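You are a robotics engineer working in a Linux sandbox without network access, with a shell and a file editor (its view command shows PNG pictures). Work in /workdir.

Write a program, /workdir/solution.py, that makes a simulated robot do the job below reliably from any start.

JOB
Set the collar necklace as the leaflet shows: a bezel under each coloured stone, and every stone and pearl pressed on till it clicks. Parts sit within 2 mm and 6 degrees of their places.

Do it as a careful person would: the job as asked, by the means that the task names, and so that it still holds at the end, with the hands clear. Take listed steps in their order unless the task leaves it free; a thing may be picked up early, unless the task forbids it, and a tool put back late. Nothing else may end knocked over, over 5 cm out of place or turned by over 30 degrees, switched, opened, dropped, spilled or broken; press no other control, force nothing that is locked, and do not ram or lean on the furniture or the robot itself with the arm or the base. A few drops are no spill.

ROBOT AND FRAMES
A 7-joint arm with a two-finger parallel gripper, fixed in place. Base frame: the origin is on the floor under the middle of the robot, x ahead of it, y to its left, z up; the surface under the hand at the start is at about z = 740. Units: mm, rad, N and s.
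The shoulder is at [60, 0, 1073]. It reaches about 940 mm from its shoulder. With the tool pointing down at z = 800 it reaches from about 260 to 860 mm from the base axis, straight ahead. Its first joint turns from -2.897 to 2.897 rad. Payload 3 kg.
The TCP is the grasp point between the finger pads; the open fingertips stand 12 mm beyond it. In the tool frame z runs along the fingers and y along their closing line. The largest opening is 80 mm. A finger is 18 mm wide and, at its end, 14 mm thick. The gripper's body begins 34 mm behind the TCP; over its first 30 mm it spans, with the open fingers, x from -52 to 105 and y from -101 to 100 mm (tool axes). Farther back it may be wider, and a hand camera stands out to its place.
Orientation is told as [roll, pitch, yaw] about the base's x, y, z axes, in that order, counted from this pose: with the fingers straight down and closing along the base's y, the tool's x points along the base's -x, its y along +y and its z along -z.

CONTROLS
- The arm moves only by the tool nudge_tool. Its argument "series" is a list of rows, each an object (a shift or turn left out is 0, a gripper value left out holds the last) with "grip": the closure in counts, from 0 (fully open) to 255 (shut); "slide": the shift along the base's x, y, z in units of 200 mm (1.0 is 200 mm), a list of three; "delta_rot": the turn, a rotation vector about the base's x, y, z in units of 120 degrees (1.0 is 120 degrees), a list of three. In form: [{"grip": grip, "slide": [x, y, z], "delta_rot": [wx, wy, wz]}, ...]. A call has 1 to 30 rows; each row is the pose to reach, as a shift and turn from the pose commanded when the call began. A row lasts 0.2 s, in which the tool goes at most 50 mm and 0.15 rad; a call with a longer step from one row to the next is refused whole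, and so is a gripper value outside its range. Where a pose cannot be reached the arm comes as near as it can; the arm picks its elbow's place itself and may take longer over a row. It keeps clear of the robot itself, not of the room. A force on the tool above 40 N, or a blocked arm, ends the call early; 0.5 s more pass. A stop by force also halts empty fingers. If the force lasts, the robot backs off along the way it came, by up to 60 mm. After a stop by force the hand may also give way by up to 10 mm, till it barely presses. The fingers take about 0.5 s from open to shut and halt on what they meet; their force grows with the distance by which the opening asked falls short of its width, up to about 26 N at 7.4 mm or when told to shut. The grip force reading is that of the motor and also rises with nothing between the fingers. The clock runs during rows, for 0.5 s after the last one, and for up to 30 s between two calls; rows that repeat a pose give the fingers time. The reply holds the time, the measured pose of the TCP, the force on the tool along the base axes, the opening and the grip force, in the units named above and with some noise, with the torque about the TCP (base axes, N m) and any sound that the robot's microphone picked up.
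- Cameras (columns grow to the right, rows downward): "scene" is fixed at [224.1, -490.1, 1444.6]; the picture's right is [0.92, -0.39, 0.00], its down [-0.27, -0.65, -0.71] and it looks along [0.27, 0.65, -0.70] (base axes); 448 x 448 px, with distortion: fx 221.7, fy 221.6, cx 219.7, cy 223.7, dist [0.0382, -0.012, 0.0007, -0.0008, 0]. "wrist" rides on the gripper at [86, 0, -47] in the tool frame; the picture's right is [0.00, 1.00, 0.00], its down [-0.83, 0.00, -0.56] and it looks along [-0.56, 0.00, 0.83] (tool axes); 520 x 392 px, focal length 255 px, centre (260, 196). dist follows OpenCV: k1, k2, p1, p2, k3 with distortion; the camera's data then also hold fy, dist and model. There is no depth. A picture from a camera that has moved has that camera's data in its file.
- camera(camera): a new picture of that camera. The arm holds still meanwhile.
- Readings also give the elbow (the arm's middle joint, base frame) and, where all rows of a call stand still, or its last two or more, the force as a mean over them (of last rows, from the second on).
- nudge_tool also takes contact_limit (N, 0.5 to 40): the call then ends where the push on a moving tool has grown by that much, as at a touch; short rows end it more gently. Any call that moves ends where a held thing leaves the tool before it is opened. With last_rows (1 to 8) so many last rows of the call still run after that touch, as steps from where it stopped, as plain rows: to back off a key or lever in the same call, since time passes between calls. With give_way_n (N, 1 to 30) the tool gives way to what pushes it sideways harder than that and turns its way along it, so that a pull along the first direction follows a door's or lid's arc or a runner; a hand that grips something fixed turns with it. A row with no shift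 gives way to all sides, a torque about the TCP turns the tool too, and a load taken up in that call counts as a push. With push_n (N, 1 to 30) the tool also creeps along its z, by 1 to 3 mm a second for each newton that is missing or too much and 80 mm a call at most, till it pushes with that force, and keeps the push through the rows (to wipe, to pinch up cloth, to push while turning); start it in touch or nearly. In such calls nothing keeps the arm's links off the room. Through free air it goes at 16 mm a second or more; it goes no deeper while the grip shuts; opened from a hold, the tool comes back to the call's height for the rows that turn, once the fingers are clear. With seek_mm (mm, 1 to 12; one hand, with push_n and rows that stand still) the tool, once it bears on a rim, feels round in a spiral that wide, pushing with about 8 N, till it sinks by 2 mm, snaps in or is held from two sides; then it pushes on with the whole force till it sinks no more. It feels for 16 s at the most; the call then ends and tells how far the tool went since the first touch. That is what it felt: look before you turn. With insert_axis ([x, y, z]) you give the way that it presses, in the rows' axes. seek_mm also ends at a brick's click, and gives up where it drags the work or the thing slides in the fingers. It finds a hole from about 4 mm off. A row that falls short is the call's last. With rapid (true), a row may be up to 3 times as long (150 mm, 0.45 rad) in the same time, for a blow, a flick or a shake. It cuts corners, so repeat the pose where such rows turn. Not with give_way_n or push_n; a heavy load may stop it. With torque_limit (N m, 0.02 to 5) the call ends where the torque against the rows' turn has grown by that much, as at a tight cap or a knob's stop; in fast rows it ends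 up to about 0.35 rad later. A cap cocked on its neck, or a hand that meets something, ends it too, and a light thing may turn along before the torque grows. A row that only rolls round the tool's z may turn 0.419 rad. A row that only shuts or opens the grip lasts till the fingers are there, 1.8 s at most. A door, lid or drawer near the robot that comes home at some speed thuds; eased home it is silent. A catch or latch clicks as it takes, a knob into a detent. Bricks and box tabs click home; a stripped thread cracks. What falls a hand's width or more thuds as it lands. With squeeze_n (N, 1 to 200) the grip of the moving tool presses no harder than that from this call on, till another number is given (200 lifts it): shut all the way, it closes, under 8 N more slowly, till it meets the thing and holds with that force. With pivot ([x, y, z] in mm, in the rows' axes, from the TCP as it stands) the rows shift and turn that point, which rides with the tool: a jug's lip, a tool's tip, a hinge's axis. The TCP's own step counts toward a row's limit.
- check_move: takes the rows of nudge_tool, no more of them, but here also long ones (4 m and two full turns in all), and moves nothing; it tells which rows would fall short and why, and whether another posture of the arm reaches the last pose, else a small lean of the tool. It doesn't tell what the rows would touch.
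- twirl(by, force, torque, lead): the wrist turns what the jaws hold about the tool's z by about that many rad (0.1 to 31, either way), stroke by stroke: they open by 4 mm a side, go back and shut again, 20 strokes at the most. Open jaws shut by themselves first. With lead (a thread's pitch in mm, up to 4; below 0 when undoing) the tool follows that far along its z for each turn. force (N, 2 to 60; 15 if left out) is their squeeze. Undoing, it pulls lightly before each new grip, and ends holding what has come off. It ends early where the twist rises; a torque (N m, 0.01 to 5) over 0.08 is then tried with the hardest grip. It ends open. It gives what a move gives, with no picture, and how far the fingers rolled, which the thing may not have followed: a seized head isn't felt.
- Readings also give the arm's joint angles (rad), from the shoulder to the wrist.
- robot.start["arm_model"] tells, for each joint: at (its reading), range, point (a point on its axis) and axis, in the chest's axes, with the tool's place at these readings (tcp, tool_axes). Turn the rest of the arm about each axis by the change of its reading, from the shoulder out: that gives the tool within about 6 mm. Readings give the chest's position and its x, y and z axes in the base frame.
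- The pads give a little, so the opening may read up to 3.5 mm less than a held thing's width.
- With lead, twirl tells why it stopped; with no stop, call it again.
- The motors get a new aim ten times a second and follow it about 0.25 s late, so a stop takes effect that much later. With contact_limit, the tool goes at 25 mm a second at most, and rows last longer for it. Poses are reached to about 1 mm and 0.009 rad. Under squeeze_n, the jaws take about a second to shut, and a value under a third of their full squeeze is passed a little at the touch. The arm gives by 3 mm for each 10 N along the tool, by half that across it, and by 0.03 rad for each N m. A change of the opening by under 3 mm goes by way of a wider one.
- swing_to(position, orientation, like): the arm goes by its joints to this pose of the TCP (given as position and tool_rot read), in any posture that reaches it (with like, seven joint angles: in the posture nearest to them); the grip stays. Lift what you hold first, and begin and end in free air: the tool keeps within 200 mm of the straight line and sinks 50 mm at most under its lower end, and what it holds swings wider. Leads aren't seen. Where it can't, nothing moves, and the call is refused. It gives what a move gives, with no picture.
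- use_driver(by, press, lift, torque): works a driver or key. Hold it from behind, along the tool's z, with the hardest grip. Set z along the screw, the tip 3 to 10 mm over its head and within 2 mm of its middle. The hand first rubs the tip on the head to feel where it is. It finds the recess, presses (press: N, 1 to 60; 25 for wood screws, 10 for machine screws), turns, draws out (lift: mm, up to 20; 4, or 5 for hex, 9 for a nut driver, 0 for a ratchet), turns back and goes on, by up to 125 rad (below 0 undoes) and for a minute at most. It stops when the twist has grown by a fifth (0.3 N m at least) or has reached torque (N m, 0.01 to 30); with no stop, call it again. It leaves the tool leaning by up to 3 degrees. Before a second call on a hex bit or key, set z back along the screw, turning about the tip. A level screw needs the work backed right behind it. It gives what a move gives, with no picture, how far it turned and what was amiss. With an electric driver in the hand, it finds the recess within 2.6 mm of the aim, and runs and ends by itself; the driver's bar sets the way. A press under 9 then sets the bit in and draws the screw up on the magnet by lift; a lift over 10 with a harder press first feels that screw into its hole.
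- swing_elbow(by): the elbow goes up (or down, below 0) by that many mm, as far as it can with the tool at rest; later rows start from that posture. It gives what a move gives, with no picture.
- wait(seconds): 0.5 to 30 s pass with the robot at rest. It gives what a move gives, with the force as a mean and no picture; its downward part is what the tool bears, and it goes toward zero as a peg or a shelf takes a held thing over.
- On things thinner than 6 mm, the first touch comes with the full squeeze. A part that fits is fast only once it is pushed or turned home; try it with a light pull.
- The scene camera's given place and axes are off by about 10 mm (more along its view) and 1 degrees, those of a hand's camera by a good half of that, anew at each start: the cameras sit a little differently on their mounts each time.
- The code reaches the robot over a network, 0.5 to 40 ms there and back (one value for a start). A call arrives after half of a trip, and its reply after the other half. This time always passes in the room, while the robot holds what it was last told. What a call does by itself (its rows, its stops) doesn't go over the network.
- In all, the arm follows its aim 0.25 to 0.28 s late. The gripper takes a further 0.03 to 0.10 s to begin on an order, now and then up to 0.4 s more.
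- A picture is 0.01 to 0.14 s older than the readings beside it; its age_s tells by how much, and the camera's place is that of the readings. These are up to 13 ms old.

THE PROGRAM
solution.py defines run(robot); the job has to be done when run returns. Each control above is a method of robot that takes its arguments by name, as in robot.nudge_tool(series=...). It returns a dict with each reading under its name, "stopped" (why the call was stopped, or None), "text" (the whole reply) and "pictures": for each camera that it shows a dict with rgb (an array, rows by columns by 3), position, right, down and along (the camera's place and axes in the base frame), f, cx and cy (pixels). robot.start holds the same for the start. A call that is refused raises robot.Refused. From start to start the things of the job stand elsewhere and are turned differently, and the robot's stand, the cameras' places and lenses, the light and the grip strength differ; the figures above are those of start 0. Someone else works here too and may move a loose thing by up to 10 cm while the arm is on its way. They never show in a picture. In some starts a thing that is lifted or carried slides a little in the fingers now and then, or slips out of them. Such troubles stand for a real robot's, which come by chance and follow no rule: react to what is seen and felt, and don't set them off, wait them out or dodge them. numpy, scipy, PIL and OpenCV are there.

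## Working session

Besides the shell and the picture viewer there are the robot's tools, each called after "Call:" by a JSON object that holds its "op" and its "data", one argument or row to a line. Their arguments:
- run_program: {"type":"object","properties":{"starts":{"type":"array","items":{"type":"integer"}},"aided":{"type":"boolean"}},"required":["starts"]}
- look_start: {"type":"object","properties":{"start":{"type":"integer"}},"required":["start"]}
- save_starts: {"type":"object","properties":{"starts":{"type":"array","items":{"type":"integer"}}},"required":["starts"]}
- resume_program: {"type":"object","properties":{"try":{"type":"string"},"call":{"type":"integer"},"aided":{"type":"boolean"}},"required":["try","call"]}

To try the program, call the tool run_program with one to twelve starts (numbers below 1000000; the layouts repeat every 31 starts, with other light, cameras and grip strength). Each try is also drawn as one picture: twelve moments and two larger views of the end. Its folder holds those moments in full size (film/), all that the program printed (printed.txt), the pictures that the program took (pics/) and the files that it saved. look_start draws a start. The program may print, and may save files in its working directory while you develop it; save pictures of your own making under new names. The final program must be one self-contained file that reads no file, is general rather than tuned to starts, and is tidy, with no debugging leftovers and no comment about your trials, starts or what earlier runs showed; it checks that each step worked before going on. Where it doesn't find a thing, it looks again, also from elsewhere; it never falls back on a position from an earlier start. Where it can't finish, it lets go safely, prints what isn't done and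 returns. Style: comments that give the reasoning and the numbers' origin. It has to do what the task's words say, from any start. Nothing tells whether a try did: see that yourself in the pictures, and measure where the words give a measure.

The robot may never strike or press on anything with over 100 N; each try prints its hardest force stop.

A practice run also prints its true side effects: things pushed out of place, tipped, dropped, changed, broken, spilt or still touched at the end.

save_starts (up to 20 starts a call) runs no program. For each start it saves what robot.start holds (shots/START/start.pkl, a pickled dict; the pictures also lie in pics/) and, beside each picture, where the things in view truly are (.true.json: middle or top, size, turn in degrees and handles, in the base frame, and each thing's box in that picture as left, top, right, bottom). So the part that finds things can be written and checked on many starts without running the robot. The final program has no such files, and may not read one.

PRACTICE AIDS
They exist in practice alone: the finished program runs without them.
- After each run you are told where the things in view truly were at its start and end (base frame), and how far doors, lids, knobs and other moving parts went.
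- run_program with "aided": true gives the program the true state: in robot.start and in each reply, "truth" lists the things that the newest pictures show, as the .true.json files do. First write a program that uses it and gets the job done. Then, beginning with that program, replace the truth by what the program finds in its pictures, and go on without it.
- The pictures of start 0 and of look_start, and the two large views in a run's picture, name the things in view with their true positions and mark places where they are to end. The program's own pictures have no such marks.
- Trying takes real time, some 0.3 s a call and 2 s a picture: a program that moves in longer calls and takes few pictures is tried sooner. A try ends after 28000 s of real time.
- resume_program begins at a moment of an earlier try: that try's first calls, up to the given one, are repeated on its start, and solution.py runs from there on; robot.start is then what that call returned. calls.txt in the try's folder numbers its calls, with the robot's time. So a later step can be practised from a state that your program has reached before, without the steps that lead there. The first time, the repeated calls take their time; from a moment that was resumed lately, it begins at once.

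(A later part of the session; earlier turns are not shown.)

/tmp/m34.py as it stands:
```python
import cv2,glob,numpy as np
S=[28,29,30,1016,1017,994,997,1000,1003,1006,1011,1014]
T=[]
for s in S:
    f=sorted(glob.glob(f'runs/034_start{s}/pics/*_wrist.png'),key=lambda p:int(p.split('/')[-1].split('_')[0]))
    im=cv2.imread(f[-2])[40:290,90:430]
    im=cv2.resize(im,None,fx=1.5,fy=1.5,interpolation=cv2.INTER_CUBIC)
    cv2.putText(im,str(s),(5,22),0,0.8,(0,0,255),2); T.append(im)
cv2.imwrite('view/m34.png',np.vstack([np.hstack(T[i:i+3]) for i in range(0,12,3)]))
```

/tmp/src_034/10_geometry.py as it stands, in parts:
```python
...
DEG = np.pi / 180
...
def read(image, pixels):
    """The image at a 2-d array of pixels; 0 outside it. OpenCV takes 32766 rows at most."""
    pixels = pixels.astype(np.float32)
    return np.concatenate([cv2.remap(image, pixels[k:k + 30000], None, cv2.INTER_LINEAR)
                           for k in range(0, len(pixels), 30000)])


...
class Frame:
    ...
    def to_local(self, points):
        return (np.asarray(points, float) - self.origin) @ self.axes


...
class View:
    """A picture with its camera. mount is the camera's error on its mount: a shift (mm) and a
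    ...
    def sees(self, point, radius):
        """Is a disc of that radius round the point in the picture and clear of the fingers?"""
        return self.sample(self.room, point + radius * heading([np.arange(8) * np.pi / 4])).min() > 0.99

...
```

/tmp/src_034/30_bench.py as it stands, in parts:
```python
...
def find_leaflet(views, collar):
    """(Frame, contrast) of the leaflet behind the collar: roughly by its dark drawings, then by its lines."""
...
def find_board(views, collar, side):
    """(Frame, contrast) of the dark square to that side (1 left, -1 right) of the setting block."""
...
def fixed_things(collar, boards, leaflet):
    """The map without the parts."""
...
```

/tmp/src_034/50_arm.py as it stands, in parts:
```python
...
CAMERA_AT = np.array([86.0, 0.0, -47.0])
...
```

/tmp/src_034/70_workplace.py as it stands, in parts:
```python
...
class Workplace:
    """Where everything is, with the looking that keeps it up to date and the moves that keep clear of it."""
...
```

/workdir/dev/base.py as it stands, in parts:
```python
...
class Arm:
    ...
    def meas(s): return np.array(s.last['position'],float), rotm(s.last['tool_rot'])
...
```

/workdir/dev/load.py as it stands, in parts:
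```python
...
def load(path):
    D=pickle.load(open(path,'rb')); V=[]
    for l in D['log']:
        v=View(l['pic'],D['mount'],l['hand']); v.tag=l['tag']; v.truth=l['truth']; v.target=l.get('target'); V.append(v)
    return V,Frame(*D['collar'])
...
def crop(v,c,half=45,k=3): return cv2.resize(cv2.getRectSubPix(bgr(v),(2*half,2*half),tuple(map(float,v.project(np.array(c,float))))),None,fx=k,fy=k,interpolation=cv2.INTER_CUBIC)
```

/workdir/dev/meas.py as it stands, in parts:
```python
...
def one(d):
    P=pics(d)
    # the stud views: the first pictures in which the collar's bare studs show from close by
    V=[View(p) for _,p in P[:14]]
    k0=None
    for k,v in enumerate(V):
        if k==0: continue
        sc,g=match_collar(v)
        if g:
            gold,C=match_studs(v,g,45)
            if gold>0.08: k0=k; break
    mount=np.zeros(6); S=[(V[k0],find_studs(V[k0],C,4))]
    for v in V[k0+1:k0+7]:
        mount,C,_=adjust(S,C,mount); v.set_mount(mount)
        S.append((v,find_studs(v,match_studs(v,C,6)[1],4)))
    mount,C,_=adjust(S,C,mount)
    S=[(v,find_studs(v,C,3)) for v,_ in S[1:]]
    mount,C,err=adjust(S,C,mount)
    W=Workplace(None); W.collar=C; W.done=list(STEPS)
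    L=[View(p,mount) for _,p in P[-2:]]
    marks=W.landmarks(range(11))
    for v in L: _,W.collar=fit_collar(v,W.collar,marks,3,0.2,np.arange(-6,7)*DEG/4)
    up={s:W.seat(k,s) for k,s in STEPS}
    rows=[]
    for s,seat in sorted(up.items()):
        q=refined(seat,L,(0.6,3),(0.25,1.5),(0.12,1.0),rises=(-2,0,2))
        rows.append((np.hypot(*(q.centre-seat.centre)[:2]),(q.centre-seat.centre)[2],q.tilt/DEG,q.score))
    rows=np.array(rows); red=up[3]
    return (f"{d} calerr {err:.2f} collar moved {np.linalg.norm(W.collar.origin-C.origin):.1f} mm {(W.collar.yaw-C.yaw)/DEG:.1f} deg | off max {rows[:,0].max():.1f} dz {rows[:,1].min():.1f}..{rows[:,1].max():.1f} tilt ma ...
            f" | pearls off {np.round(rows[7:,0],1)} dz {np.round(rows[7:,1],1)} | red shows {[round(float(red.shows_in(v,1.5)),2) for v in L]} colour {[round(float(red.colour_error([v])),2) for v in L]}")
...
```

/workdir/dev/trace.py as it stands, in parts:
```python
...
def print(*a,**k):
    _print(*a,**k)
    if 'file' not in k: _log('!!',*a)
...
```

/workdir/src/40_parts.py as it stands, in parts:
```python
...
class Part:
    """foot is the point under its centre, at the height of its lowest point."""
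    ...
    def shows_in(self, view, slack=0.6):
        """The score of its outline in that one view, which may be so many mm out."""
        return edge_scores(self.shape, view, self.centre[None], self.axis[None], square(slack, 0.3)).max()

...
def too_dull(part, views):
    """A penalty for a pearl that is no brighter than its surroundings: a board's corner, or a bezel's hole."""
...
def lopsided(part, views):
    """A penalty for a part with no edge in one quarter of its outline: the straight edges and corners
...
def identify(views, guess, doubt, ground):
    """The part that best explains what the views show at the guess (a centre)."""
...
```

Call:
{"op": "run_program", "data": {
  "starts": [2015,2016,2018,2019,2021,2022,2024,2025,2027,2028,2030,2031],
  "aided": false
}}

```text
start 2015: the program ran to its end; ended at 471 s after 385 calls; force stops 0; side effects: none; picture: runs/035_start2015/film.png
truly, at the start (base frame, mm): bezel middle [637.0, 100.0, 744.0], turned 79.0 degrees; bezel middle [571.0, 175.0, 750.0], turned 33.0 degrees; large bezel middle [474.0, 173.0, 750.0], turned 26.0 degrees; bezel middle [642.0, 290.0, 748.0], turned 47.0 degrees; bezel middle [543.0, 113.0, 750.0], turned 51.0 degrees; large snap stone middle [385.0, 177.0, 749.0], turned 15.0 degrees; snap stone middle [690.0, 142.0, 749.0], turned 110.0 degrees; snap stone middle [330.0, 256.0, 749.0], turned -107.0 degrees; snap pearl middle [487.0, 279.0, 748.0], turned -26.0 degrees; collar necklace middle [381.0, 401.0, 769.0], turned -45.0 degrees; setting block middle [382.0, 403.0, 756.0], turned -45.0 degrees; bead board middle [573.0, 205.0, 743.0], turned -45.0 degrees
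truly, at the end (base frame, mm): bezel middle [363.0, 325.0, 770.0], turned 69.0 degrees; bezel middle [295.0, 422.0, 770.0], turned 33.0 degrees; bezel middle [301.0, 465.0, 770.0], turned 101.0 degrees; large bezel middle [328.0, 348.0, 770.0], turned -14.0 degrees; bezel middle [304.0, 383.0, 770.0], turned -33.0 degrees; bezel middle [404.0, 316.0, 770.0], turned 114.0 degrees; bezel middle [446.0, 322.0, 770.0], turned 0.0 degrees; snap stone middle [445.0, 322.0, 778.0], turned -107.0 degrees; snap stone middle [404.0, 315.0, 778.0], turned -108.0 degrees; snap stone middle [363.0, 324.0, 778.0], turned -103.0 degrees; large snap stone middle [328.0, 348.0, 779.0], turned 14.0 degrees; snap stone middle [304.0, 382.0, 778.0], turned 159.0 degrees; snap stone middle [295.0, 423.0, 778.0], turned -25.0 degrees; snap stone middle [301.0, 464.0, 778.0], turned -106.0 degrees; snap pearl middle [370.0, 357.0, 776.0], turned -27.0 degrees; snap pearl middle [420.0, 348.0, 776.0], turned 172.0 degrees
truly, parts that move: white carton back bottom flap turns from 90 (shut) to 0 (open) degrees: 0 at the start, 0 to 0 on the way, 0 at the end; white carton front bottom flap turns from 90 (shut) to 0 (open) degrees: 0 at the start, 0 to 0 on the way, 0 at the end; white carton left bottom flap turns from 90 (shut) to 0 (open) degrees: 0 at the start, 0 to 0 on the way, 0 at the end
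18 of 18 parts are set.

start 2016: the program ran to its end; ended at 514 s after 414 calls; force stops 0; side effects: none; picture: runs/035_start2016/film.png
truly, at the start (base frame, mm): bezel middle [604.0, -61.0, 749.0], turned 79.0 degrees; bezel middle [383.0, 398.0, 747.0], turned 133.0 degrees; large bezel middle [603.0, -322.0, 744.0], turned 88.0 degrees; bezel middle [365.0, -178.0, 744.0], turned 38.0 degrees; bezel middle [572.0, 291.0, 750.0], turned 9.0 degrees; bezel middle [641.0, -240.0, 744.0], turned 96.0 degrees; snap stone middle [652.0, 388.0, 749.0], turned -172.0 degrees; snap stone middle [605.0, 558.0, 749.0], turned 100.0 degrees; snap stone middle [593.0, 391.0, 755.0], turned -73.0 degrees; large snap stone middle [368.0, -252.0, 749.0], turned 58.0 degrees; snap stone middle [480.0, -187.0, 755.0], turned -175.0 degrees; snap stone middle [657.0, 534.0, 749.0], turned -96.0 degrees; snap stone middle [539.0, -185.0, 755.0], turned -70.0 degrees; snap pearl middle [553.0, -67.0, 753.0], turned -108.0 degrees; snap pearl middle [383.0, 329.0, 747.0], turned -46.0 degrees; snap pearl middle [420.0, 544.0, 747.0], turned 48.0 degrees
truly, at the end (base frame, mm): bezel middle [491.0, 215.0, 770.0], turned 73.0 degrees; bezel middle [458.0, 191.0, 770.0], turned 72.0 degrees; bezel middle [436.0, 155.0, 770.0], turned -118.0 degrees; large bezel middle [428.0, 115.0, 770.0], turned 48.0 degrees; bezel middle [492.0, 14.0, 770.0], turned -12.0 degrees; bezel middle [459.0, 38.0, 770.0], turned 9.0 degrees; bezel middle [436.0, 74.0, 770.0], turned 166.0 degrees; snap stone middle [491.0, 215.0, 778.0], turned -174.0 degrees; snap stone middle [458.0, 38.0, 778.0], turned 93.0 degrees; snap stone middle [435.0, 155.0, 778.0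], turned -32.0 degrees; large snap stone middle [428.0, 114.0, 779.0], turned 59.0 degrees; snap stone middle [436.0, 73.0, 778.0], turned 154.0 degrees; snap stone middle [458.0, 190.0, 778.0], turned -96.0 degrees; snap stone middle [492.0, 13.0, 778.0], turned -70.0 degrees; snap pearl middle [464.0, 91.0, 776.0], turned -108.0 degrees; snap pearl middle [493.0, 50.0, 776.0], turned 5.0 degrees
gold bezel for stud 5: the part slipped out of the fingers
18 of 18 parts are set.

start 2018: the program ran to its end; ended at 609 s after 462 calls; force stops 0; side effects: none; picture: runs/035_start2018/film.png
truly, at the start (base frame, mm): bezel middle [579.0, -302.0, 744.0], turned 75.0 degrees; bezel middle [722.0, -184.0, 750.0], turned -102.0 degrees; bezel middle [619.0, 348.0, 750.0], turned -145.0 degrees; large bezel middle [595.0, -368.0, 744.0], turned -79.0 degrees; bezel middle [757.0, -127.0, 750.0], turned -154.0 degrees; bezel middle [685.0, 457.0, 747.0], turned 88.0 degrees; bezel middle [806.0, -236.0, 749.0], turned -136.0 degrees; snap stone middle [674.0, 364.0, 755.0], turned -160.0 degrees; snap stone middle [593.0, 227.0, 751.0], turned 0.0 degrees; snap stone middle [863.0, 292.0, 749.0], turned 126.0 degrees; large snap stone middle [550.0, -203.0, 749.0], turned 142.0 degrees; snap stone middle [681.0, -111.0, 755.0], turned 61.0 degrees; snap stone middle [712.0, 344.0, 755.0], turned -113.0 degrees; snap stone middle [635.0, -307.0, 755.0], turned 134.0 degrees; snap pearl middle [831.0, -330.0, 747.0], turned -156.0 degrees; snap pearl middle [785.0, 374.0, 753.0], turned 64.0 degrees
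truly, at the end (base frame, mm): bezel middle [636.0, 105.0, 770.0], turned -5.0 degrees; bezel middle [659.0, -12.0, 770.0], turned -101.0 degrees; bezel middle [693.0, -36.0, 770.0], turned -163.0 degrees; large bezel middle [628.0, 64.0, 770.0], turned -119.0 degrees; bezel middle [637.0, 23.0, 770.0], turned -73.0 degrees; bezel middle [658.0, 140.0, 770.0], turned 87.0 degrees; bezel middle [692.0, 166.0, 770.0], turned -88.0 degrees; snap stone middle [692.0, -37.0, 778.0], turned -160.0 degrees; snap stone middle [659.0, -12.0, 778.0], turned -9.0 degrees; snap stone middle [636.0, 23.0, 778.0], turned 66.0 degrees; large snap stone middle [628.0, 64.0, 779.0], turned 143.0 degrees; snap stone middle [635.0, 105.0, 778.0], turned 101.0 degrees; snap stone middle [657.0, 141.0, 778.0], turned -102.0 degrees; snap stone middle [691.0, 166.0, 778.0], turned 134.0 degrees; snap pearl middle [692.0, 129.0, 776.0], turned 153.0 degrees; snap pearl middle [663.0, 88.0, 776.0], turned 65.0 degrees
large gold bezel for stud 3: it is no longer there
gold bezel for stud 5: the gold bezel is not where it was seen
gold bezel for stud 5: the gold bezel is not where it was seen
18 of 18 parts are set.

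start 2019: the program ran to its end; ended at 477 s after 365 calls; force stops 0; side effects: none; picture: runs/035_start2019/film.png
truly, at the start (base frame, mm): bezel middle [631.0, -298.0, 744.0], turned 106.0 degrees; bezel middle [650.0, -56.0, 749.0], turned -85.0 degrees; bezel middle [714.0, 397.0, 744.0], turned 151.0 degrees; bezel middle [682.0, -244.0, 744.0], turned 22.0 degrees; bezel middle [601.0, 485.0, 750.0], turned 11.0 degrees; bezel middle [487.0, -87.0, 750.0], turned -15.0 degrees; snap stone middle [438.0, 298.0, 752.0], turned -40.0 degrees; snap stone middle [456.0, 556.0, 749.0], turned 143.0 degrees; snap stone middle [719.0, 464.0, 749.0], turned 131.0 degrees; large snap stone middle [694.0, -101.0, 749.0], turned 3.0 degrees; snap stone middle [558.0, -312.0, 749.0], turned -120.0 degrees; snap stone middle [497.0, 321.0, 755.0], turned -101.0 degrees; snap stone middle [699.0, -312.0, 749.0], turned -10.0 degrees; snap pearl middle [610.0, -184.0, 753.0], turned 115.0 degrees; snap pearl middle [434.0, 519.0, 747.0], turned 168.0 degrees; snap pearl middle [694.0, 521.0, 747.0], turned 91.0 degrees
truly, at the end (base frame, mm): bezel middle [487.0, 73.0, 770.0], turned 118.0 degrees; bezel middle [509.0, 38.0, 770.0], turned -86.0 degrees; bezel middle [541.0, 216.0, 770.0], turned -149.0 degrees; large bezel middle [478.0, 113.0, 770.0], turned 16.0 degrees; bezel middle [486.0, 154.0, 770.0], turned -58.0 degrees; bezel middle [508.0, 191.0, 770.0], turned 11.0 degrees; bezel middle [543.0, 14.0, 770.0], turned -64.0 degrees; snap stone middle [542.0, 13.0, 778.0], turned -37.0 degrees; snap stone middle [507.0, 191.0, 778.0], turned 153.0 degrees; snap stone middle [486.0, 73.0, 778.0], turned 154.0 degrees; large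 snap stone middle [478.0, 114.0, 779.0], turned 2.0 degrees; snap stone middle [485.0, 155.0, 778.0], turned -79.0 degrees; snap stone middle [509.0, 38.0, 778.0], turned -111.0 degrees; snap stone middle [541.0, 215.0, 778.0], turned -10.0 degrees; snap pearl middle [514.0, 91.0, 776.0], turned 113.0 degrees; snap pearl middle [513.0, 138.0, 776.0], turned 167.0 degrees
18 of 18 parts are set.

start 2021: the program ran to its end; ended at 507 s after 392 calls; force stops 0; side effects: none; picture: runs/035_start2021/film.png
truly, at the start (base frame, mm): bezel middle [405.0, 319.0, 748.0], turned 168.0 degrees; bezel middle [471.0, 215.0, 744.0], turned 113.0 degrees; bezel middle [92.0, 829.0, 744.0], turned 124.0 degrees; large bezel middle [600.0, 357.0, 750.0], turned 151.0 degrees; bezel middle [557.0, 293.0, 750.0], turned 31.0 degrees; bezel middle [129.0, 661.0, 750.0], turned -165.0 degrees; bezel middle [497.0, 363.0, 750.0], turned 108.0 degrees; snap stone middle [294.0, 787.0, 749.0], turned -155.0 degrees; snap stone middle [157.0, 776.0, 755.0], turned -83.0 degrees; snap stone middle [267.0, 678.0, 755.0], turned 116.0 degrees; large snap stone middle [630.0, 249.0, 753.0], turned -21.0 degrees; snap stone middle [552.0, 453.0, 755.0], turned 169.0 degrees; snap stone middle [220.0, 847.0, 749.0], turned 52.0 degrees; snap stone middle [523.0, 326.0, 755.0], turned 106.0 degrees; snap pearl middle [6.0, 698.0, 753.0], turned -28.0 degrees; snap pearl middle [174.0, 478.0, 747.0], turned 76.0 degrees
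truly, at the end (base frame, mm): bezel middle [410.0, 428.0, 770.0], turned 139.0 degrees; bezel middle [260.0, 528.0, 770.0], turned 123.0 degrees; bezel middle [266.0, 571.0, 770.0], turned 174.0 degrees; large bezel middle [293.0, 454.0, 770.0], turned -119.0 degrees; bezel middle [270.0, 488.0, 770.0], turned -40.0 degrees; bezel middle [369.0, 422.0, 770.0], turned -166.0 degrees; bezel middle [328.0, 431.0, 770.0], turned -122.0 degrees; snap stone middle [410.0, 428.0, 778.0], turned 174.0 degrees; snap stone middle [369.0, 422.0, 778.0], turned -94.0 degrees; snap stone middle [328.0, 430.0, 778.0], turned 77.0 degrees; large snap stone middle [293.0, 454.0, 779.0], turned -13.0 degrees; snap stone middle [269.0, 488.0, 778.0], turned -151.0 degrees; snap stone middle [260.0, 529.0, 778.0], turned 52.0 degrees; snap stone middle [266.0, 570.0, 778.0], turned 108.0 degrees; snap pearl middle [301.0, 495.0, 776.0], turned -23.0 degrees; snap pearl middle [292.0, 545.0, 776.0], turned -77.0 degrees
large gold bezel for stud 3: it is no longer there
18 of 18 parts are set.

start 2022: the program ran to its end; ended at 754 s after 532 calls; force stops 0; side effects: none; picture: runs/035_start2022/film.png
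truly, at the start (base frame, mm): bezel middle [441.0, 98.0, 744.0], turned -77.0 degrees; bezel middle [655.0, 211.0, 750.0], turned -66.0 degrees; bezel middle [124.0, 562.0, 750.0], turned -134.0 degrees; large bezel middle [594.0, 73.0, 747.0], turned -35.0 degrees; bezel middle [321.0, 188.0, 744.0], turned 120.0 degrees; bezel middle [114.0, 445.0, 748.0], turned -55.0 degrees; bezel middle [528.0, 267.0, 750.0], turned -105.0 degrees; snap stone middle [170.0, 752.0, 749.0], turned 126.0 degrees; snap stone middle [-4.0, 526.0, 749.0], turned -57.0 degrees; snap stone middle [-17.0, 604.0, 749.0], turned -10.0 degrees; large snap stone middle [600.0, 174.0, 755.0], turned 120.0 degrees; snap stone middle [586.0, 333.0, 749.0], turned -1.0 degrees; snap stone middle [10.0, 642.0, 749.0], turned -107.0 degrees; snap stone middle [424.0, 213.0, 755.0], turned 133.0 degrees; snap pearl middle [692.0, 167.0, 747.0], turned 46.0 degrees; snap pearl middle [179.0, 663.0, 753.0], turned 166.0 degrees
truly, at the end (base frame, mm): bezel middle [270.0, 347.0, 770.0], turned -157.0 degrees; bezel middle [369.0, 281.0, 770.0], turned -65.0 degrees; bezel middle [410.0, 286.0, 770.0], turned 137.0 degrees; large bezel middle [293.0, 313.0, 770.0], turned -33.0 degrees; bezel middle [266.0, 429.0, 770.0], turned 168.0 degrees; bezel middle [260.0, 388.0, 770.0], turned -48.0 degrees; bezel middle [328.0, 289.0, 770.0], turned -25.0 degrees; snap stone middle [410.0, 287.0, 778.0], turned 127.0 degrees; snap stone middle [260.0, 387.0, 778.0], turned -36.0 degrees; snap stone middle [269.0, 347.0, 778.0], turned -19.0 degrees; large snap stone middle [293.0, 312.0, 779.0], turned 119.0 degrees; snap stone middle [328.0, 289.0, 778.0], turned 30.0 degrees; snap stone middle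 [368.0, 280.0, 778.0], turned -109.0 degrees; snap stone middle [266.0, 429.0, 778.0], turned -167.0 degrees; snap pearl middle [292.0, 404.0, 776.0], turned -7.0 degrees; snap pearl middle [334.0, 321.0, 776.0], turned 164.0 degrees
pearl for stud 10: none was found
pearl for stud 10: none was found
18 of 18 parts are set.

start 2024: the program ran to its end; ended at 440 s after 355 calls; force stops 1, the hardest at 40 N; side effects: none; picture: runs/035_start2024/film.png
truly, at the start (base frame, mm): bezel middle [695.0, 203.0, 750.0], turned 54.0 degrees; bezel middle [508.0, 262.0, 750.0], turned -111.0 degrees; bezel middle [196.0, 454.0, 749.0], turned -139.0 degrees; large bezel middle [713.0, 278.0, 744.0], turned -28.0 degrees; bezel middle [546.0, 221.0, 750.0], turned -55.0 degrees; bezel middle [271.0, 724.0, 744.0], turned -94.0 degrees; bezel middle [786.0, 236.0, 744.0], turned 171.0 degrees; snap stone middle [222.0, 694.0, 755.0], turned -56.0 degrees; snap stone middle [174.0, 407.0, 749.0], turned 139.0 degrees; snap stone middle [86.0, 721.0, 749.0], turned -32.0 degrees; large snap stone middle [589.0, 76.0, 755.0], turned -60.0 degrees; snap stone middle [569.0, 286.0, 755.0], turned 34.0 degrees; snap stone middle [108.0, 531.0, 755.0], turned -26.0 degrees; snap stone middle [608.0, 329.0, 752.0], turned -130.0 degrees; snap pearl middle [484.0, 149.0, 753.0], turned -35.0 degrees; collar necklace middle [381.0, 401.0, 769.0], turned -45.0 degrees
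truly, at the end (base frame, mm): bezel middle [305.0, 383.0, 770.0], turned -40.0 degrees; bezel middle [403.0, 316.0, 770.0], turned -111.0 degrees; bezel middle [445.0, 322.0, 770.0], turned 149.0 degrees; large bezel middle [328.0, 348.0, 770.0], turned -28.0 degrees; bezel middle [363.0, 324.0, 770.0], turned 25.0 degrees; bezel middle [295.0, 423.0, 770.0], turned -94.0 degrees; bezel middle [301.0, 465.0, 770.0], turned -169.0 degrees; snap stone middle [445.0, 322.0, 778.0], turned -57.0 degrees; snap stone middle [404.0, 315.0, 778.0], turned 130.0 degrees; snap stone middle [304.0, 382.0, 778.0], turned 9.0 degrees; large snap stone middle [328.0, 348.0, 779.0], turned -61.0 degrees; snap stone middle [363.0, 324.0, 778.0], turned -5.0 degrees; snap stone middle [295.0, 423.0, 778.0], turned -16.0 degrees; snap stone middle [301.0, 464.0, 778.0], turned -133.0 degrees; snap pearl middle [370.0, 357.0, 776.0], turned -34.0 degrees; snap pearl middle [328.0, 439.0, 776.0], turned 69.0 degrees
18 of 18 parts are set.

start 2025: the program ran to its end; ended at 568 s after 419 calls; force stops 0; side effects: none; picture: runs/035_start2025/film.png
truly, at the start (base frame, mm): bezel middle [610.0, 142.0, 750.0], turned -61.0 degrees; bezel middle [454.0, 195.0, 750.0], turned -147.0 degrees; bezel middle [252.0, 637.0, 750.0], turned 73.0 degrees; large bezel middle [673.0, 73.0, 744.0], turned 79.0 degrees; bezel middle [546.0, 47.0, 744.0], turned -173.0 degrees; bezel middle [106.0, 488.0, 744.0], turned -161.0 degrees; bezel middle [521.0, 218.0, 750.0], turned -145.0 degrees; snap stone middle [176.0, 439.0, 751.0], turned 101.0 degrees; snap stone middle [207.0, 371.0, 749.0], turned -50.0 degrees; snap stone middle [78.0, 705.0, 749.0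], turned 27.0 degrees; large snap stone middle [377.0, 209.0, 749.0], turned 117.0 degrees; snap stone middle [620.0, 218.0, 755.0], turned 66.0 degrees; snap stone middle [251.0, 766.0, 749.0], turned -53.0 degrees; snap stone middle [571.0, 170.0, 755.0], turned -121.0 degrees; snap pearl middle [744.0, 264.0, 747.0], turned -110.0 degrees; snap pearl middle [8.0, 612.0, 747.0], turned 22.0 degrees
truly, at the end (base frame, mm): bezel middle [363.0, 325.0, 770.0], turned -130.0 degrees; bezel middle [295.0, 423.0, 770.0], turned -146.0 degrees; bezel middle [301.0, 463.0, 770.0], turned 123.0 degrees; large bezel middle [328.0, 348.0, 770.0], turned -10.0 degrees; bezel middle [305.0, 383.0, 770.0], turned 108.0 degrees; bezel middle [404.0, 316.0, 770.0], turned -160.0 degrees; bezel middle [446.0, 322.0, 770.0], turned 167.0 degrees; snap stone middle [301.0, 464.0, 778.0], turned 100.0 degrees; snap stone middle [404.0, 315.0, 778.0], turned -60.0 degrees; snap stone middle [304.0, 382.0, 778.0], turned 67.0 degrees; large snap stone middle [328.0, 348.0, 779.0], turned 117.0 degrees; snap stone middle [363.0, 324.0, 778.0], turned 27.0 degrees; snap stone middle [295.0, 423.0, 778.0], turned -43.0 degrees; snap stone middle [445.0, 322.0, 778.0], turned -121.0 degrees; snap pearl middle [336.0, 389.0, 776.0], turned -109.0 degrees; snap pearl middle [328.0, 439.0, 776.0], turned 38.0 degrees
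18 of 18 parts are set.

start 2027: the program ran to its end; ended at 451 s after 371 calls; force stops 0; side effects: none; picture: runs/035_start2027/film.png
truly, at the start (base frame, mm): bezel middle [641.0, 387.0, 744.0], turned -126.0 degrees; bezel middle [748.0, 312.0, 744.0], turned -28.0 degrees; bezel middle [299.0, 749.0, 744.0], turned -75.0 degrees; large bezel middle [472.0, 211.0, 747.0], turned 128.0 degrees; bezel middle [693.0, 259.0, 750.0], turned 72.0 degrees; bezel middle [83.0, 648.0, 748.0], turned -170.0 degrees; bezel middle [759.0, 205.0, 744.0], turned 127.0 degrees; snap stone middle [137.0, 666.0, 755.0], turned 138.0 degrees; snap stone middle [197.0, 726.0, 755.0], turned 129.0 degrees; snap stone middle [182.0, 627.0, 755.0], turned -175.0 degrees; large snap stone middle [665.0, 198.0, 755.0], turned -2.0 degrees; snap stone middle [376.0, 276.0, 749.0], turned -60.0 degrees; snap stone middle [83.0, 573.0, 749.0], turned -100.0 degrees; snap stone middle [724.0, 79.0, 749.0], turned 156.0 degrees; snap pearl middle [597.0, 355.0, 753.0], turned 117.0 degrees; snap pearl middle [352.0, 716.0, 747.0], turned 100.0 degrees
truly, at the end (base frame, mm): bezel middle [481.0, 358.0, 770.0], turned -176.0 degrees; bezel middle [331.0, 459.0, 770.0], turned -29.0 degrees; bezel middle [337.0, 500.0, 770.0], turned 25.0 degrees; large bezel middle [364.0, 384.0, 770.0], turned 128.0 degrees; bezel middle [398.0, 360.0, 770.0], turned 154.0 degrees; bezel middle [439.0, 351.0, 770.0], turned 107.0 degrees; bezel middle [340.0, 418.0, 770.0], turned 46.0 degrees; snap stone middle [480.0, 357.0, 778.0], turned 138.0 degrees; snap stone middle [330.0, 458.0, 778.0], turned 139.0 degrees; snap stone middle [340.0, 418.0, 778.0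], turned -144.0 degrees; large snap stone middle [363.0, 383.0, 779.0], turned -1.0 degrees; snap stone middle [398.0, 360.0, 778.0], turned -101.0 degrees; snap stone middle [439.0, 351.0, 778.0], turned -108.0 degrees; snap stone middle [336.0, 500.0, 778.0], turned 156.0 degrees; snap pearl middle [405.0, 392.0, 776.0], turned 117.0 degrees; snap pearl middle [363.0, 474.0, 776.0], turned 100.0 degrees
18 of 18 parts are set.

start 2028: the program ran to its end; ended at 457 s after 370 calls; force stops 0; side effects: none; picture: runs/035_start2028/film.png
truly, at the start (base frame, mm): bezel middle [460.0, -82.0, 750.0], turned 135.0 degrees; bezel middle [692.0, -194.0, 744.0], turned -162.0 degrees; bezel middle [712.0, 394.0, 744.0], turned -173.0 degrees; bezel middle [581.0, 287.0, 750.0], turned -13.0 degrees; bezel middle [629.0, -187.0, 750.0], turned -132.0 degrees; snap stone middle [616.0, 492.0, 755.0], turned 114.0 degrees; snap stone middle [695.0, 481.0, 749.0], turned 168.0 degrees; snap stone middle [535.0, 548.0, 749.0], turned 122.0 degrees; large snap stone middle [691.0, -132.0, 749.0], turned 112.0 degrees; snap stone middle [624.0, 381.0, 755.0], turned -17.0 degrees; snap pearl middle [684.0, -77.0, 747.0], turned 95.0 degrees; snap pearl middle [622.0, 536.0, 747.0], turned 119.0 degrees; snap pearl middle [414.0, 526.0, 747.0], turned 33.0 degrees; snap pearl middle [568.0, 352.0, 753.0], turned 47.0 degrees; bead board middle [550.0, 390.0, 743.0], turned -90.0 degrees; collar necklace middle [553.0, 115.0, 769.0], turned -90.0 degrees
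truly, at the end (base frame, mm): bezel middle [543.0, 13.0, 770.0], turned 86.0 degrees; bezel middle [508.0, 190.0, 770.0], turned 172.0 degrees; bezel middle [541.0, 215.0, 770.0], turned -124.0 degrees; large bezel middle [479.0, 113.0, 770.0], turned -74.0 degrees; bezel middle [486.0, 155.0, 770.0], turned -25.0 degrees; bezel middle [509.0, 38.0, 770.0], turned 28.0 degrees; bezel middle [487.0, 73.0, 770.0], turned -52.0 degrees; snap stone middle [542.0, 13.0, 778.0], turned 113.0 degrees; snap stone middle [507.0, 190.0, 778.0], turned 178.0 degrees; snap stone middle [486.0, 73.0, 778.0], turned 92.0 degrees; large snap stone middle [478.0, 114.0, 779.0], turned 111.0 degrees; snap stone middle [485.0, 155.0, 778.0], turned -140.0 degrees; snap stone middle [509.0, 37.0, 778.0], turned -17.0 degrees; snap stone middle [541.0, 215.0, 778.0], turned 79.0 degrees; snap pearl middle [514.0, 91.0, 776.0], turned 96.0 degrees; snap pearl middle [542.0, 179.0, 776.0], turned 98.0 degrees
gold bezel for stud 5: it is no longer there
18 of 18 parts are set.

start 2030: the program ran to its end; ended at 636 s after 459 calls; force stops 0; side effects: none; picture: runs/035_start2030/film.png
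truly, at the start (base frame, mm): bezel middle [817.0, 346.0, 744.0], turned 73.0 degrees; bezel middle [691.0, 420.0, 744.0], turned -135.0 degrees; bezel middle [104.0, 626.0, 744.0], turned 62.0 degrees; large bezel middle [725.0, 347.0, 749.0], turned 57.0 degrees; bezel middle [757.0, 159.0, 744.0], turned 8.0 degrees; bezel middle [76.0, 692.0, 744.0], turned 48.0 degrees; bezel middle [618.0, 403.0, 748.0], turned -87.0 degrees; snap stone middle [266.0, 519.0, 752.0], turned -17.0 degrees; snap stone middle [278.0, 764.0, 755.0], turned 35.0 degrees; snap stone middle [337.0, 653.0, 755.0], turned 83.0 degrees; large snap stone middle [704.0, 223.0, 755.0], turned -78.0 degrees; snap stone middle [688.0, 308.0, 755.0], turned 71.0 degrees; snap stone middle [347.0, 780.0, 749.0], turned 65.0 degrees; snap stone middle [485.0, 233.0, 749.0], turned 168.0 degrees; snap pearl middle [525.0, 325.0, 747.0], turned 58.0 degrees; snap pearl middle [404.0, 648.0, 747.0], turned -131.0 degrees
truly, at the end (base frame, mm): bezel middle [433.0, 395.0, 770.0], turned 153.0 degrees; bezel middle [475.0, 387.0, 770.0], turned -145.0 degrees; bezel middle [375.0, 453.0, 770.0], turned -17.0 degrees; large bezel middle [399.0, 419.0, 770.0], turned -34.0 degrees; bezel middle [372.0, 535.0, 770.0], turned 58.0 degrees; bezel middle [366.0, 493.0, 770.0], turned 73.0 degrees; bezel middle [515.0, 393.0, 770.0], turned -74.0 degrees; snap stone middle [372.0, 535.0, 778.0], turned -17.0 degrees; snap stone middle [474.0, 386.0, 778.0], turned 35.0 degrees; snap stone middle [434.0, 395.0, 778.0], turned 52.0 degrees; large snap stone middle [399.0, 418.0, 779.0], turned -78.0 degrees; snap stone middle [375.0, 453.0, 778.0], turned 112.0 degrees; snap stone middle [366.0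, 493.0, 778.0], turned 75.0 degrees; snap stone middle [516.0, 393.0, 778.0], turned 168.0 degrees; snap pearl middle [398.0, 510.0, 776.0], turned -35.0 degrees; snap pearl middle [490.0, 419.0, 776.0], turned -47.0 degrees
18 of 18 parts are set.

start 2031: the program ran to its end; ended at 587 s after 446 calls; force stops 0; side effects: none; picture: runs/035_start2031/film.png
truly, at the start (base frame, mm): bezel middle [802.0, 205.0, 744.0], turned -23.0 degrees; bezel middle [683.0, 243.0, 750.0], turned 28.0 degrees; bezel middle [286.0, 742.0, 750.0], turned 73.0 degrees; large bezel middle [615.0, 154.0, 749.0], turned -5.0 degrees; bezel middle [718.0, 112.0, 744.0], turned 129.0 degrees; bezel middle [392.0, 722.0, 744.0], turned -50.0 degrees; bezel middle [848.0, 304.0, 744.0], turned -106.0 degrees; snap stone middle [310.0, 415.0, 749.0], turned 134.0 degrees; snap stone middle [156.0, 593.0, 749.0], turned 11.0 degrees; snap stone middle [112.0, 645.0, 749.0], turned 53.0 degrees; large snap stone middle [719.0, 332.0, 755.0], turned -37.0 degrees; snap stone middle [650.0, 202.0, 755.0], turned 124.0 degrees; snap stone middle [245.0, 508.0, 749.0], turned -73.0 degrees; snap stone middle [755.0, 230.0, 752.0], turned -89.0 degrees; snap pearl middle [567.0, 194.0, 747.0], turned -45.0 degrees; snap pearl middle [236.0, 675.0, 753.0], turned 74.0 degrees
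truly, at the end (base frame, mm): bezel middle [372.0, 534.0, 770.0], turned 27.0 degrees; bezel middle [366.0, 493.0, 770.0], turned 29.0 degrees; bezel middle [516.0, 392.0, 770.0], turned 63.0 degrees; large bezel middle [400.0, 418.0, 770.0], turned -3.0 degrees; bezel middle [434.0, 396.0, 770.0], turned -151.0 degrees; bezel middle [475.0, 387.0, 770.0], turned -50.0 degrees; bezel middle [376.0, 453.0, 770.0], turned 170.0 degrees; snap stone middle [372.0, 535.0, 778.0], turned 134.0 degrees; snap stone middle [366.0, 493.0, 778.0], turned 22.0 degrees; snap stone middle [375.0, 453.0, 778.0], turned 48.0 degrees; large snap stone middle [399.0, 418.0, 779.0], turned -36.0 degrees; snap stone middle [434.0, 395.0, 778.0], turned 82.0 degrees; snap stone middle [475.0, 386.0, 778.0], turned -82.0 degrees; snap stone middle [516.0, 393.0, 778.0], turned -83.0 degrees; snap pearl middle [441.0, 427.0, 776.0], turned -71.0 degrees; snap pearl middle [490.0, 419.0, 776.0], turned 116.0 degrees
18 of 18 parts are set.
```

```bash
cd /workdir && sed -e 's/^S=.*/S=[2015,2016,2018,2019,2021,2022,2024,2025,2027,2028,2030,2031]/; s/034_/035_/; s/m34/m35/; s/fx=1.5,fy=1.5/fx=1.25,fy=1.25/' /tmp/m34.py > /tmp/m35.py && python /tmp/m35.py && python dev/meas.py $(cd runs; ls -d 035_*) | cut -d'|' -f1-3 | sed 's/tilt max.*minscore/minscore/'; grep -v -E "^[0-9]+ [0-9.]+ s (nudge_tool|camera|swing_to)$" runs/035_start2024/calls.txt | head; cat runs/035_start2024/printed.txt; tail -3 runs/035_start2022/calls.txt
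```

```text
18 of 18 parts are set.
530 752.5 s nudge_tool
531 752.5 s camera
532 754.1 s nudge_toolmultiprocessing.pool.RemoteTraceback: 
"""
Traceback (most recent call last):
  File "/workdir/dev/meas.py", line 38, in one
    f" | pearls off {np.round(rows[7:,0],1)} dz {np.round(rows[7:,1],1)} | red shows {[round(float(red.shows_in(v,1.5)),2) for v in L]} colour {[round(float(red.colour_error([v])),2) for v in L]}")
                                                                                                                                                             ^^^^^^^^^^^^^^^^
AttributeError: 'Part' object has no attribute 'colour_error'
"""

The above exception was the direct cause of the following exception:

Traceback (most recent call last):
  File "/workdir/dev/meas.py", line 42, in <module>
    for r in p.map(one,sys.argv[1:]): print(r)
             ~~~~~^^^^^^^^^^^^^^^^^^
AttributeError: 'Part' object has no attribute 'colour_error'
```

View /workdir/view/m35.png

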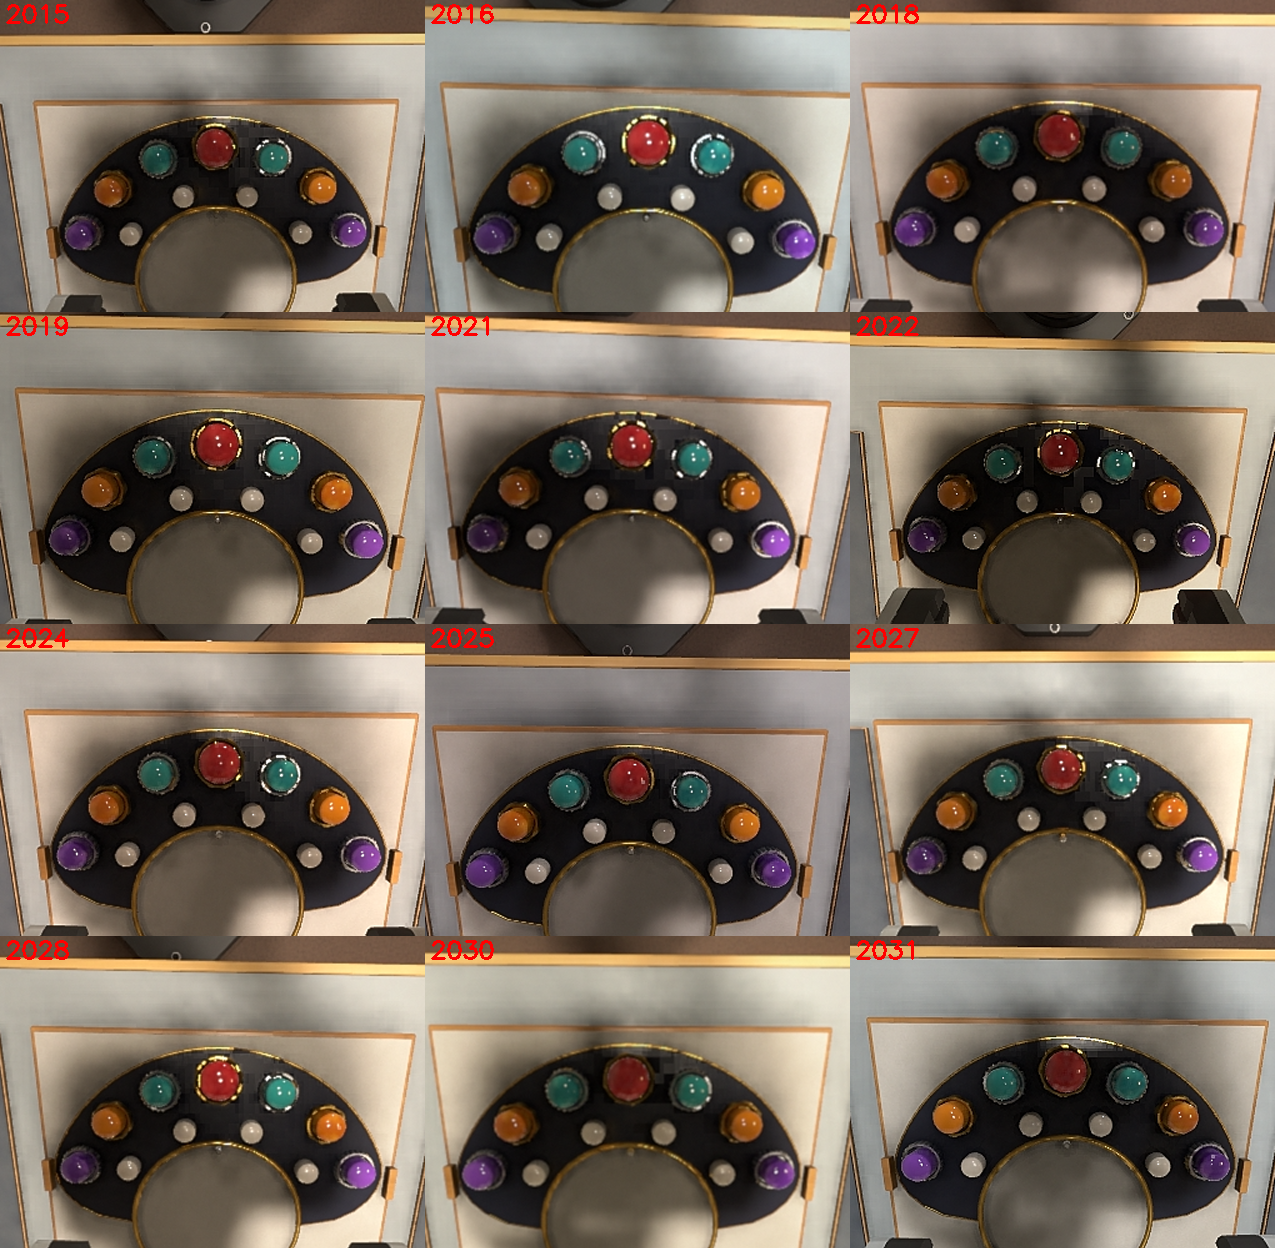

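```bash
cd /workdir && sed -i 's/red.colour_error(\[v\])/off_colour(red.kind,red.tint_in([v]))/' dev/meas.py && python dev/meas.py $(cd runs; ls -d 035_*) | cut -d'|' -f1-3 | sed 's/tilt max.*minscore/minscore/; s/calerr.*deg//' ; cat > /tmp/p22.py <<'E'
import cv2,glob,numpy as np,json
f=sorted(glob.glob('runs/035_start2022/pics/*_wrist.png'),key=lambda p:int(p.split('/')[-1].split('_')[0]))
print(len(f))
for p in f[-22:]: print(p.split('/')[-1][:3],json.load(open(p[:-3]+'json'))['position'],end='; ')
T=[]
for p in f[-6:-3]:
    im=cv2.imread(p); cv2.putText(im,p.split('/')[-1][:3],(5,22),0,0.7,(0,0,255),2); T.append(im)
cv2.imwrite('view/a.png',np.hstack(T))
E
python /tmp/p22.py
```

```text
035_start2015  | off max 1.5 dz 0.0..2.2 minscore 0.36 | pearls off [0.2 0.6 0.4 0.8] dz [0.5 0.9 0.6 0.9] 
035_start2016  | off max 1.7 dz 0.4..2.8 minscore 0.34 | pearls off [1.1 1.1 1.4 1.3] dz [1.5 1.6 1.8 1.6] 
035_start2018  | off max 1.1 dz 0.1..2.2 minscore 0.38 | pearls off [0.6 0.9 0.7 1. ] dz [0.9 1.4 0.9 1.4] 
035_start2019  | off max 1.3 dz -0.5..2.4 minscore 0.31 | pearls off [0.5 0.3 0.3 0.4] dz [ 0.9  0.4 -0.   0.2] 
035_start2021  | off max 1.2 dz -0.7..2.2 minscore 0.30 | pearls off [1.1 0.8 0.4 0.8] dz [ 1.2  1.1 -0.7  1.2] 
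035_start2022  | off max 0.9 dz -0.4..1.2 minscore 0.34 | pearls off [0.2 0.4 0.4 0.6] dz [ 0.5  0.9 -0.4  0.8] 
035_start2024  | off max 1.2 dz 0.5..2.6 minscore 0.35 | pearls off [0.9 1.  0.7 0.8] dz [1.1 1.7 0.7 1.2] 
035_start2025  | off max 2.0 dz -1.5..2.6 minscore 0.32 | pearls off [0.8 0.8 0.7 0.6] dz [1.1 1.2 0.8 0.7] 
035_start2027  | off max 0.9 dz -0.9..1.5 minscore 0.37 | pearls off [0.6 0.3 0.5 0.4] dz [ 1.1  0.7 -0.9  0.8] 
035_start2028  | off max 1.1 dz -0.4..1.9 minscore 0.34 | pearls off [1.1 0.8 0.4 0.7] dz [ 1.2  1.1 -0.4  1.3] 
035_start2030  | off max 1.3 dz -0.4..2.5 minscore 0.37 | pearls off [1.3 0.2 0.5 0.8] dz [1.6 0.5 0.3 1.1] 
035_start2031  | off max 0.8 dz -0.4..1.2 minscore 0.40 | pearls off [0.8 0.4 0.3 0.3] dz [ 1.   0.7 -0.1  0.5] 
140
508 [249.0, 243.7, 1132.3]; 510 [280.0, 297.8, 989.3]; 512 [250.0, 270.2, 912.7]; 514 [280.0, 296.9, 1018.7]; 516 [99.4, 433.1, 977.9]; 518 [-24.5, 556.6, 979.2]; 520 [70.8, 656.0, 978.4]; 522 [196.8, 531.0, 981.4]; 524 [414.6, 408.4, 970.5]; 526 [518.7, 223.6, 980.7]; 528 [645.2, 103.8, 980.5]; 530 [548.2, 2.8, 981.6]; 532 [422.0, 125.4, 980.7]; 535 [666.6, 143.2, 890.4]; 537 [674.3, 182.2, 897.8]; 539 [615.7, 240.4, 822.1]; 549 [663.8, 98.1, 892.7]; 551 [628.1, 63.1, 847.5]; 558 [207.0, 408.7, 859.2]; 572 [250.3, 244.4, 1132.0]; 574 [278.1, 300.0, 988.8]; 576 [252.7, 269.6, 910.5]; 
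```

View /workdir/view/a.png

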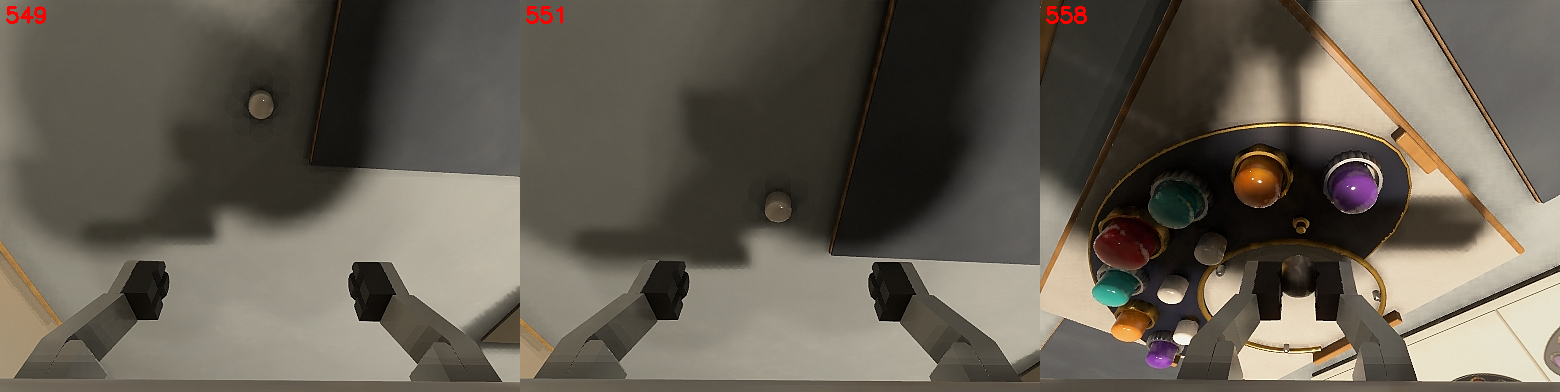

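```bash
cd /workdir && cat > /tmp/r22.py <<'E'
src=open('/workdir/dev/meas.py').read()
src=src[:src.index("    W=Workplace(None)")]+"    return P,mount,C\n"
exec(src)
P,mount,C=one('035_start2022')
c=np.array([692,167,746.5]); print('local',C.to_local(c))
V=[]
for n,p in P:
    v=View(p,mount); v.n=n
    # the hand's pose from the camera's stated place
    right,down,along=(np.array(p[k]) for k in ('right','down','along'))
    y=right; z=0.827*along-0.562*down; x=np.cross(y,z); ax=np.column_stack([x,y,z])
    v.hand=(np.array(p['position'])-ax@CAMERA_AT,ax,80); V.append(v)
sv=V[7:19]
leaf,_=find_leaflet([V[2],V[5],V[8]],C)
sides={s:[v for v in V[9:18] if np.sign(round(C.to_local(v.eye)[1]/100))==s] for s in (-1,1)}
G=fixed_things(C,[find_board(sides[k],C,k)[0] for k in (-1,1)],leaf)
pickle.dump((P,mount,(*C.origin,C.yaw)),open('/tmp/r22.pkl','wb'))
T=[]
for v in V:
    if v.sees(c,12) and 200<np.linalg.norm(v.eye-c)<330 and v.eye[2]>960 and v.eye[2]<1000:
        q=Part('pearl',np.array([692,167,740.])); 
        r=identify([v],c,4,G)
        print(v.n,'dist %.0f'%np.linalg.norm(v.eye-c),'shows %.2f'%q.shows_in(v,2.4),r.kind,'%.2f'%r.score,'tilt %.0f'%(r.tilt/DEG),'dull %.2f lop %.2f'%(too_dull(q,[v]),lopsided(r,[v])))
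        im=crop(v,c,24,4); cv2.putText(im,str(v.n),(3,16),0,0.6,(0,0,255),2); T.append(im)
while len(T)%8: T.append(T[0]*0)
cv2.imwrite('/workdir/view/a.png',np.vstack([np.hstack(T[i:i+8]) for i in range(0,len(T),8)]))
E
python /tmp/r22.py
```

```text
local [  63.96961157 -386.78838253    6.54128924]
48 dist 312 shows 0.18 pearl 0.38 tilt 87 dull 0.00 lop 0.15
51 dist 264 shows 0.56 pearl 0.83 tilt 98 dull 0.00 lop 0.00
131 dist 308 shows 0.21 pearl 0.63 tilt 79 dull 0.00 lop 0.00
133 dist 264 shows 0.42 pearl 0.84 tilt 99 dull 0.00 lop 0.00
464 dist 308 shows 0.31 pearl 0.59 tilt 84 dull 0.00 lop 0.11
466 dist 260 shows 0.21 pearl 0.59 tilt 97 dull 0.00 lop 0.00
495 dist 311 shows 0.18 pearl 0.72 tilt 87 dull 0.00 lop 0.00
497 dist 262 shows 0.56 pearl 0.88 tilt 99 dull 0.00 lop 0.00
526 dist 309 shows 0.27 pearl 0.64 tilt 78 dull 0.00 lop 0.00
528 dist 261 shows 0.41 pearl 0.79 tilt 94 dull 0.00 lop 0.00
```

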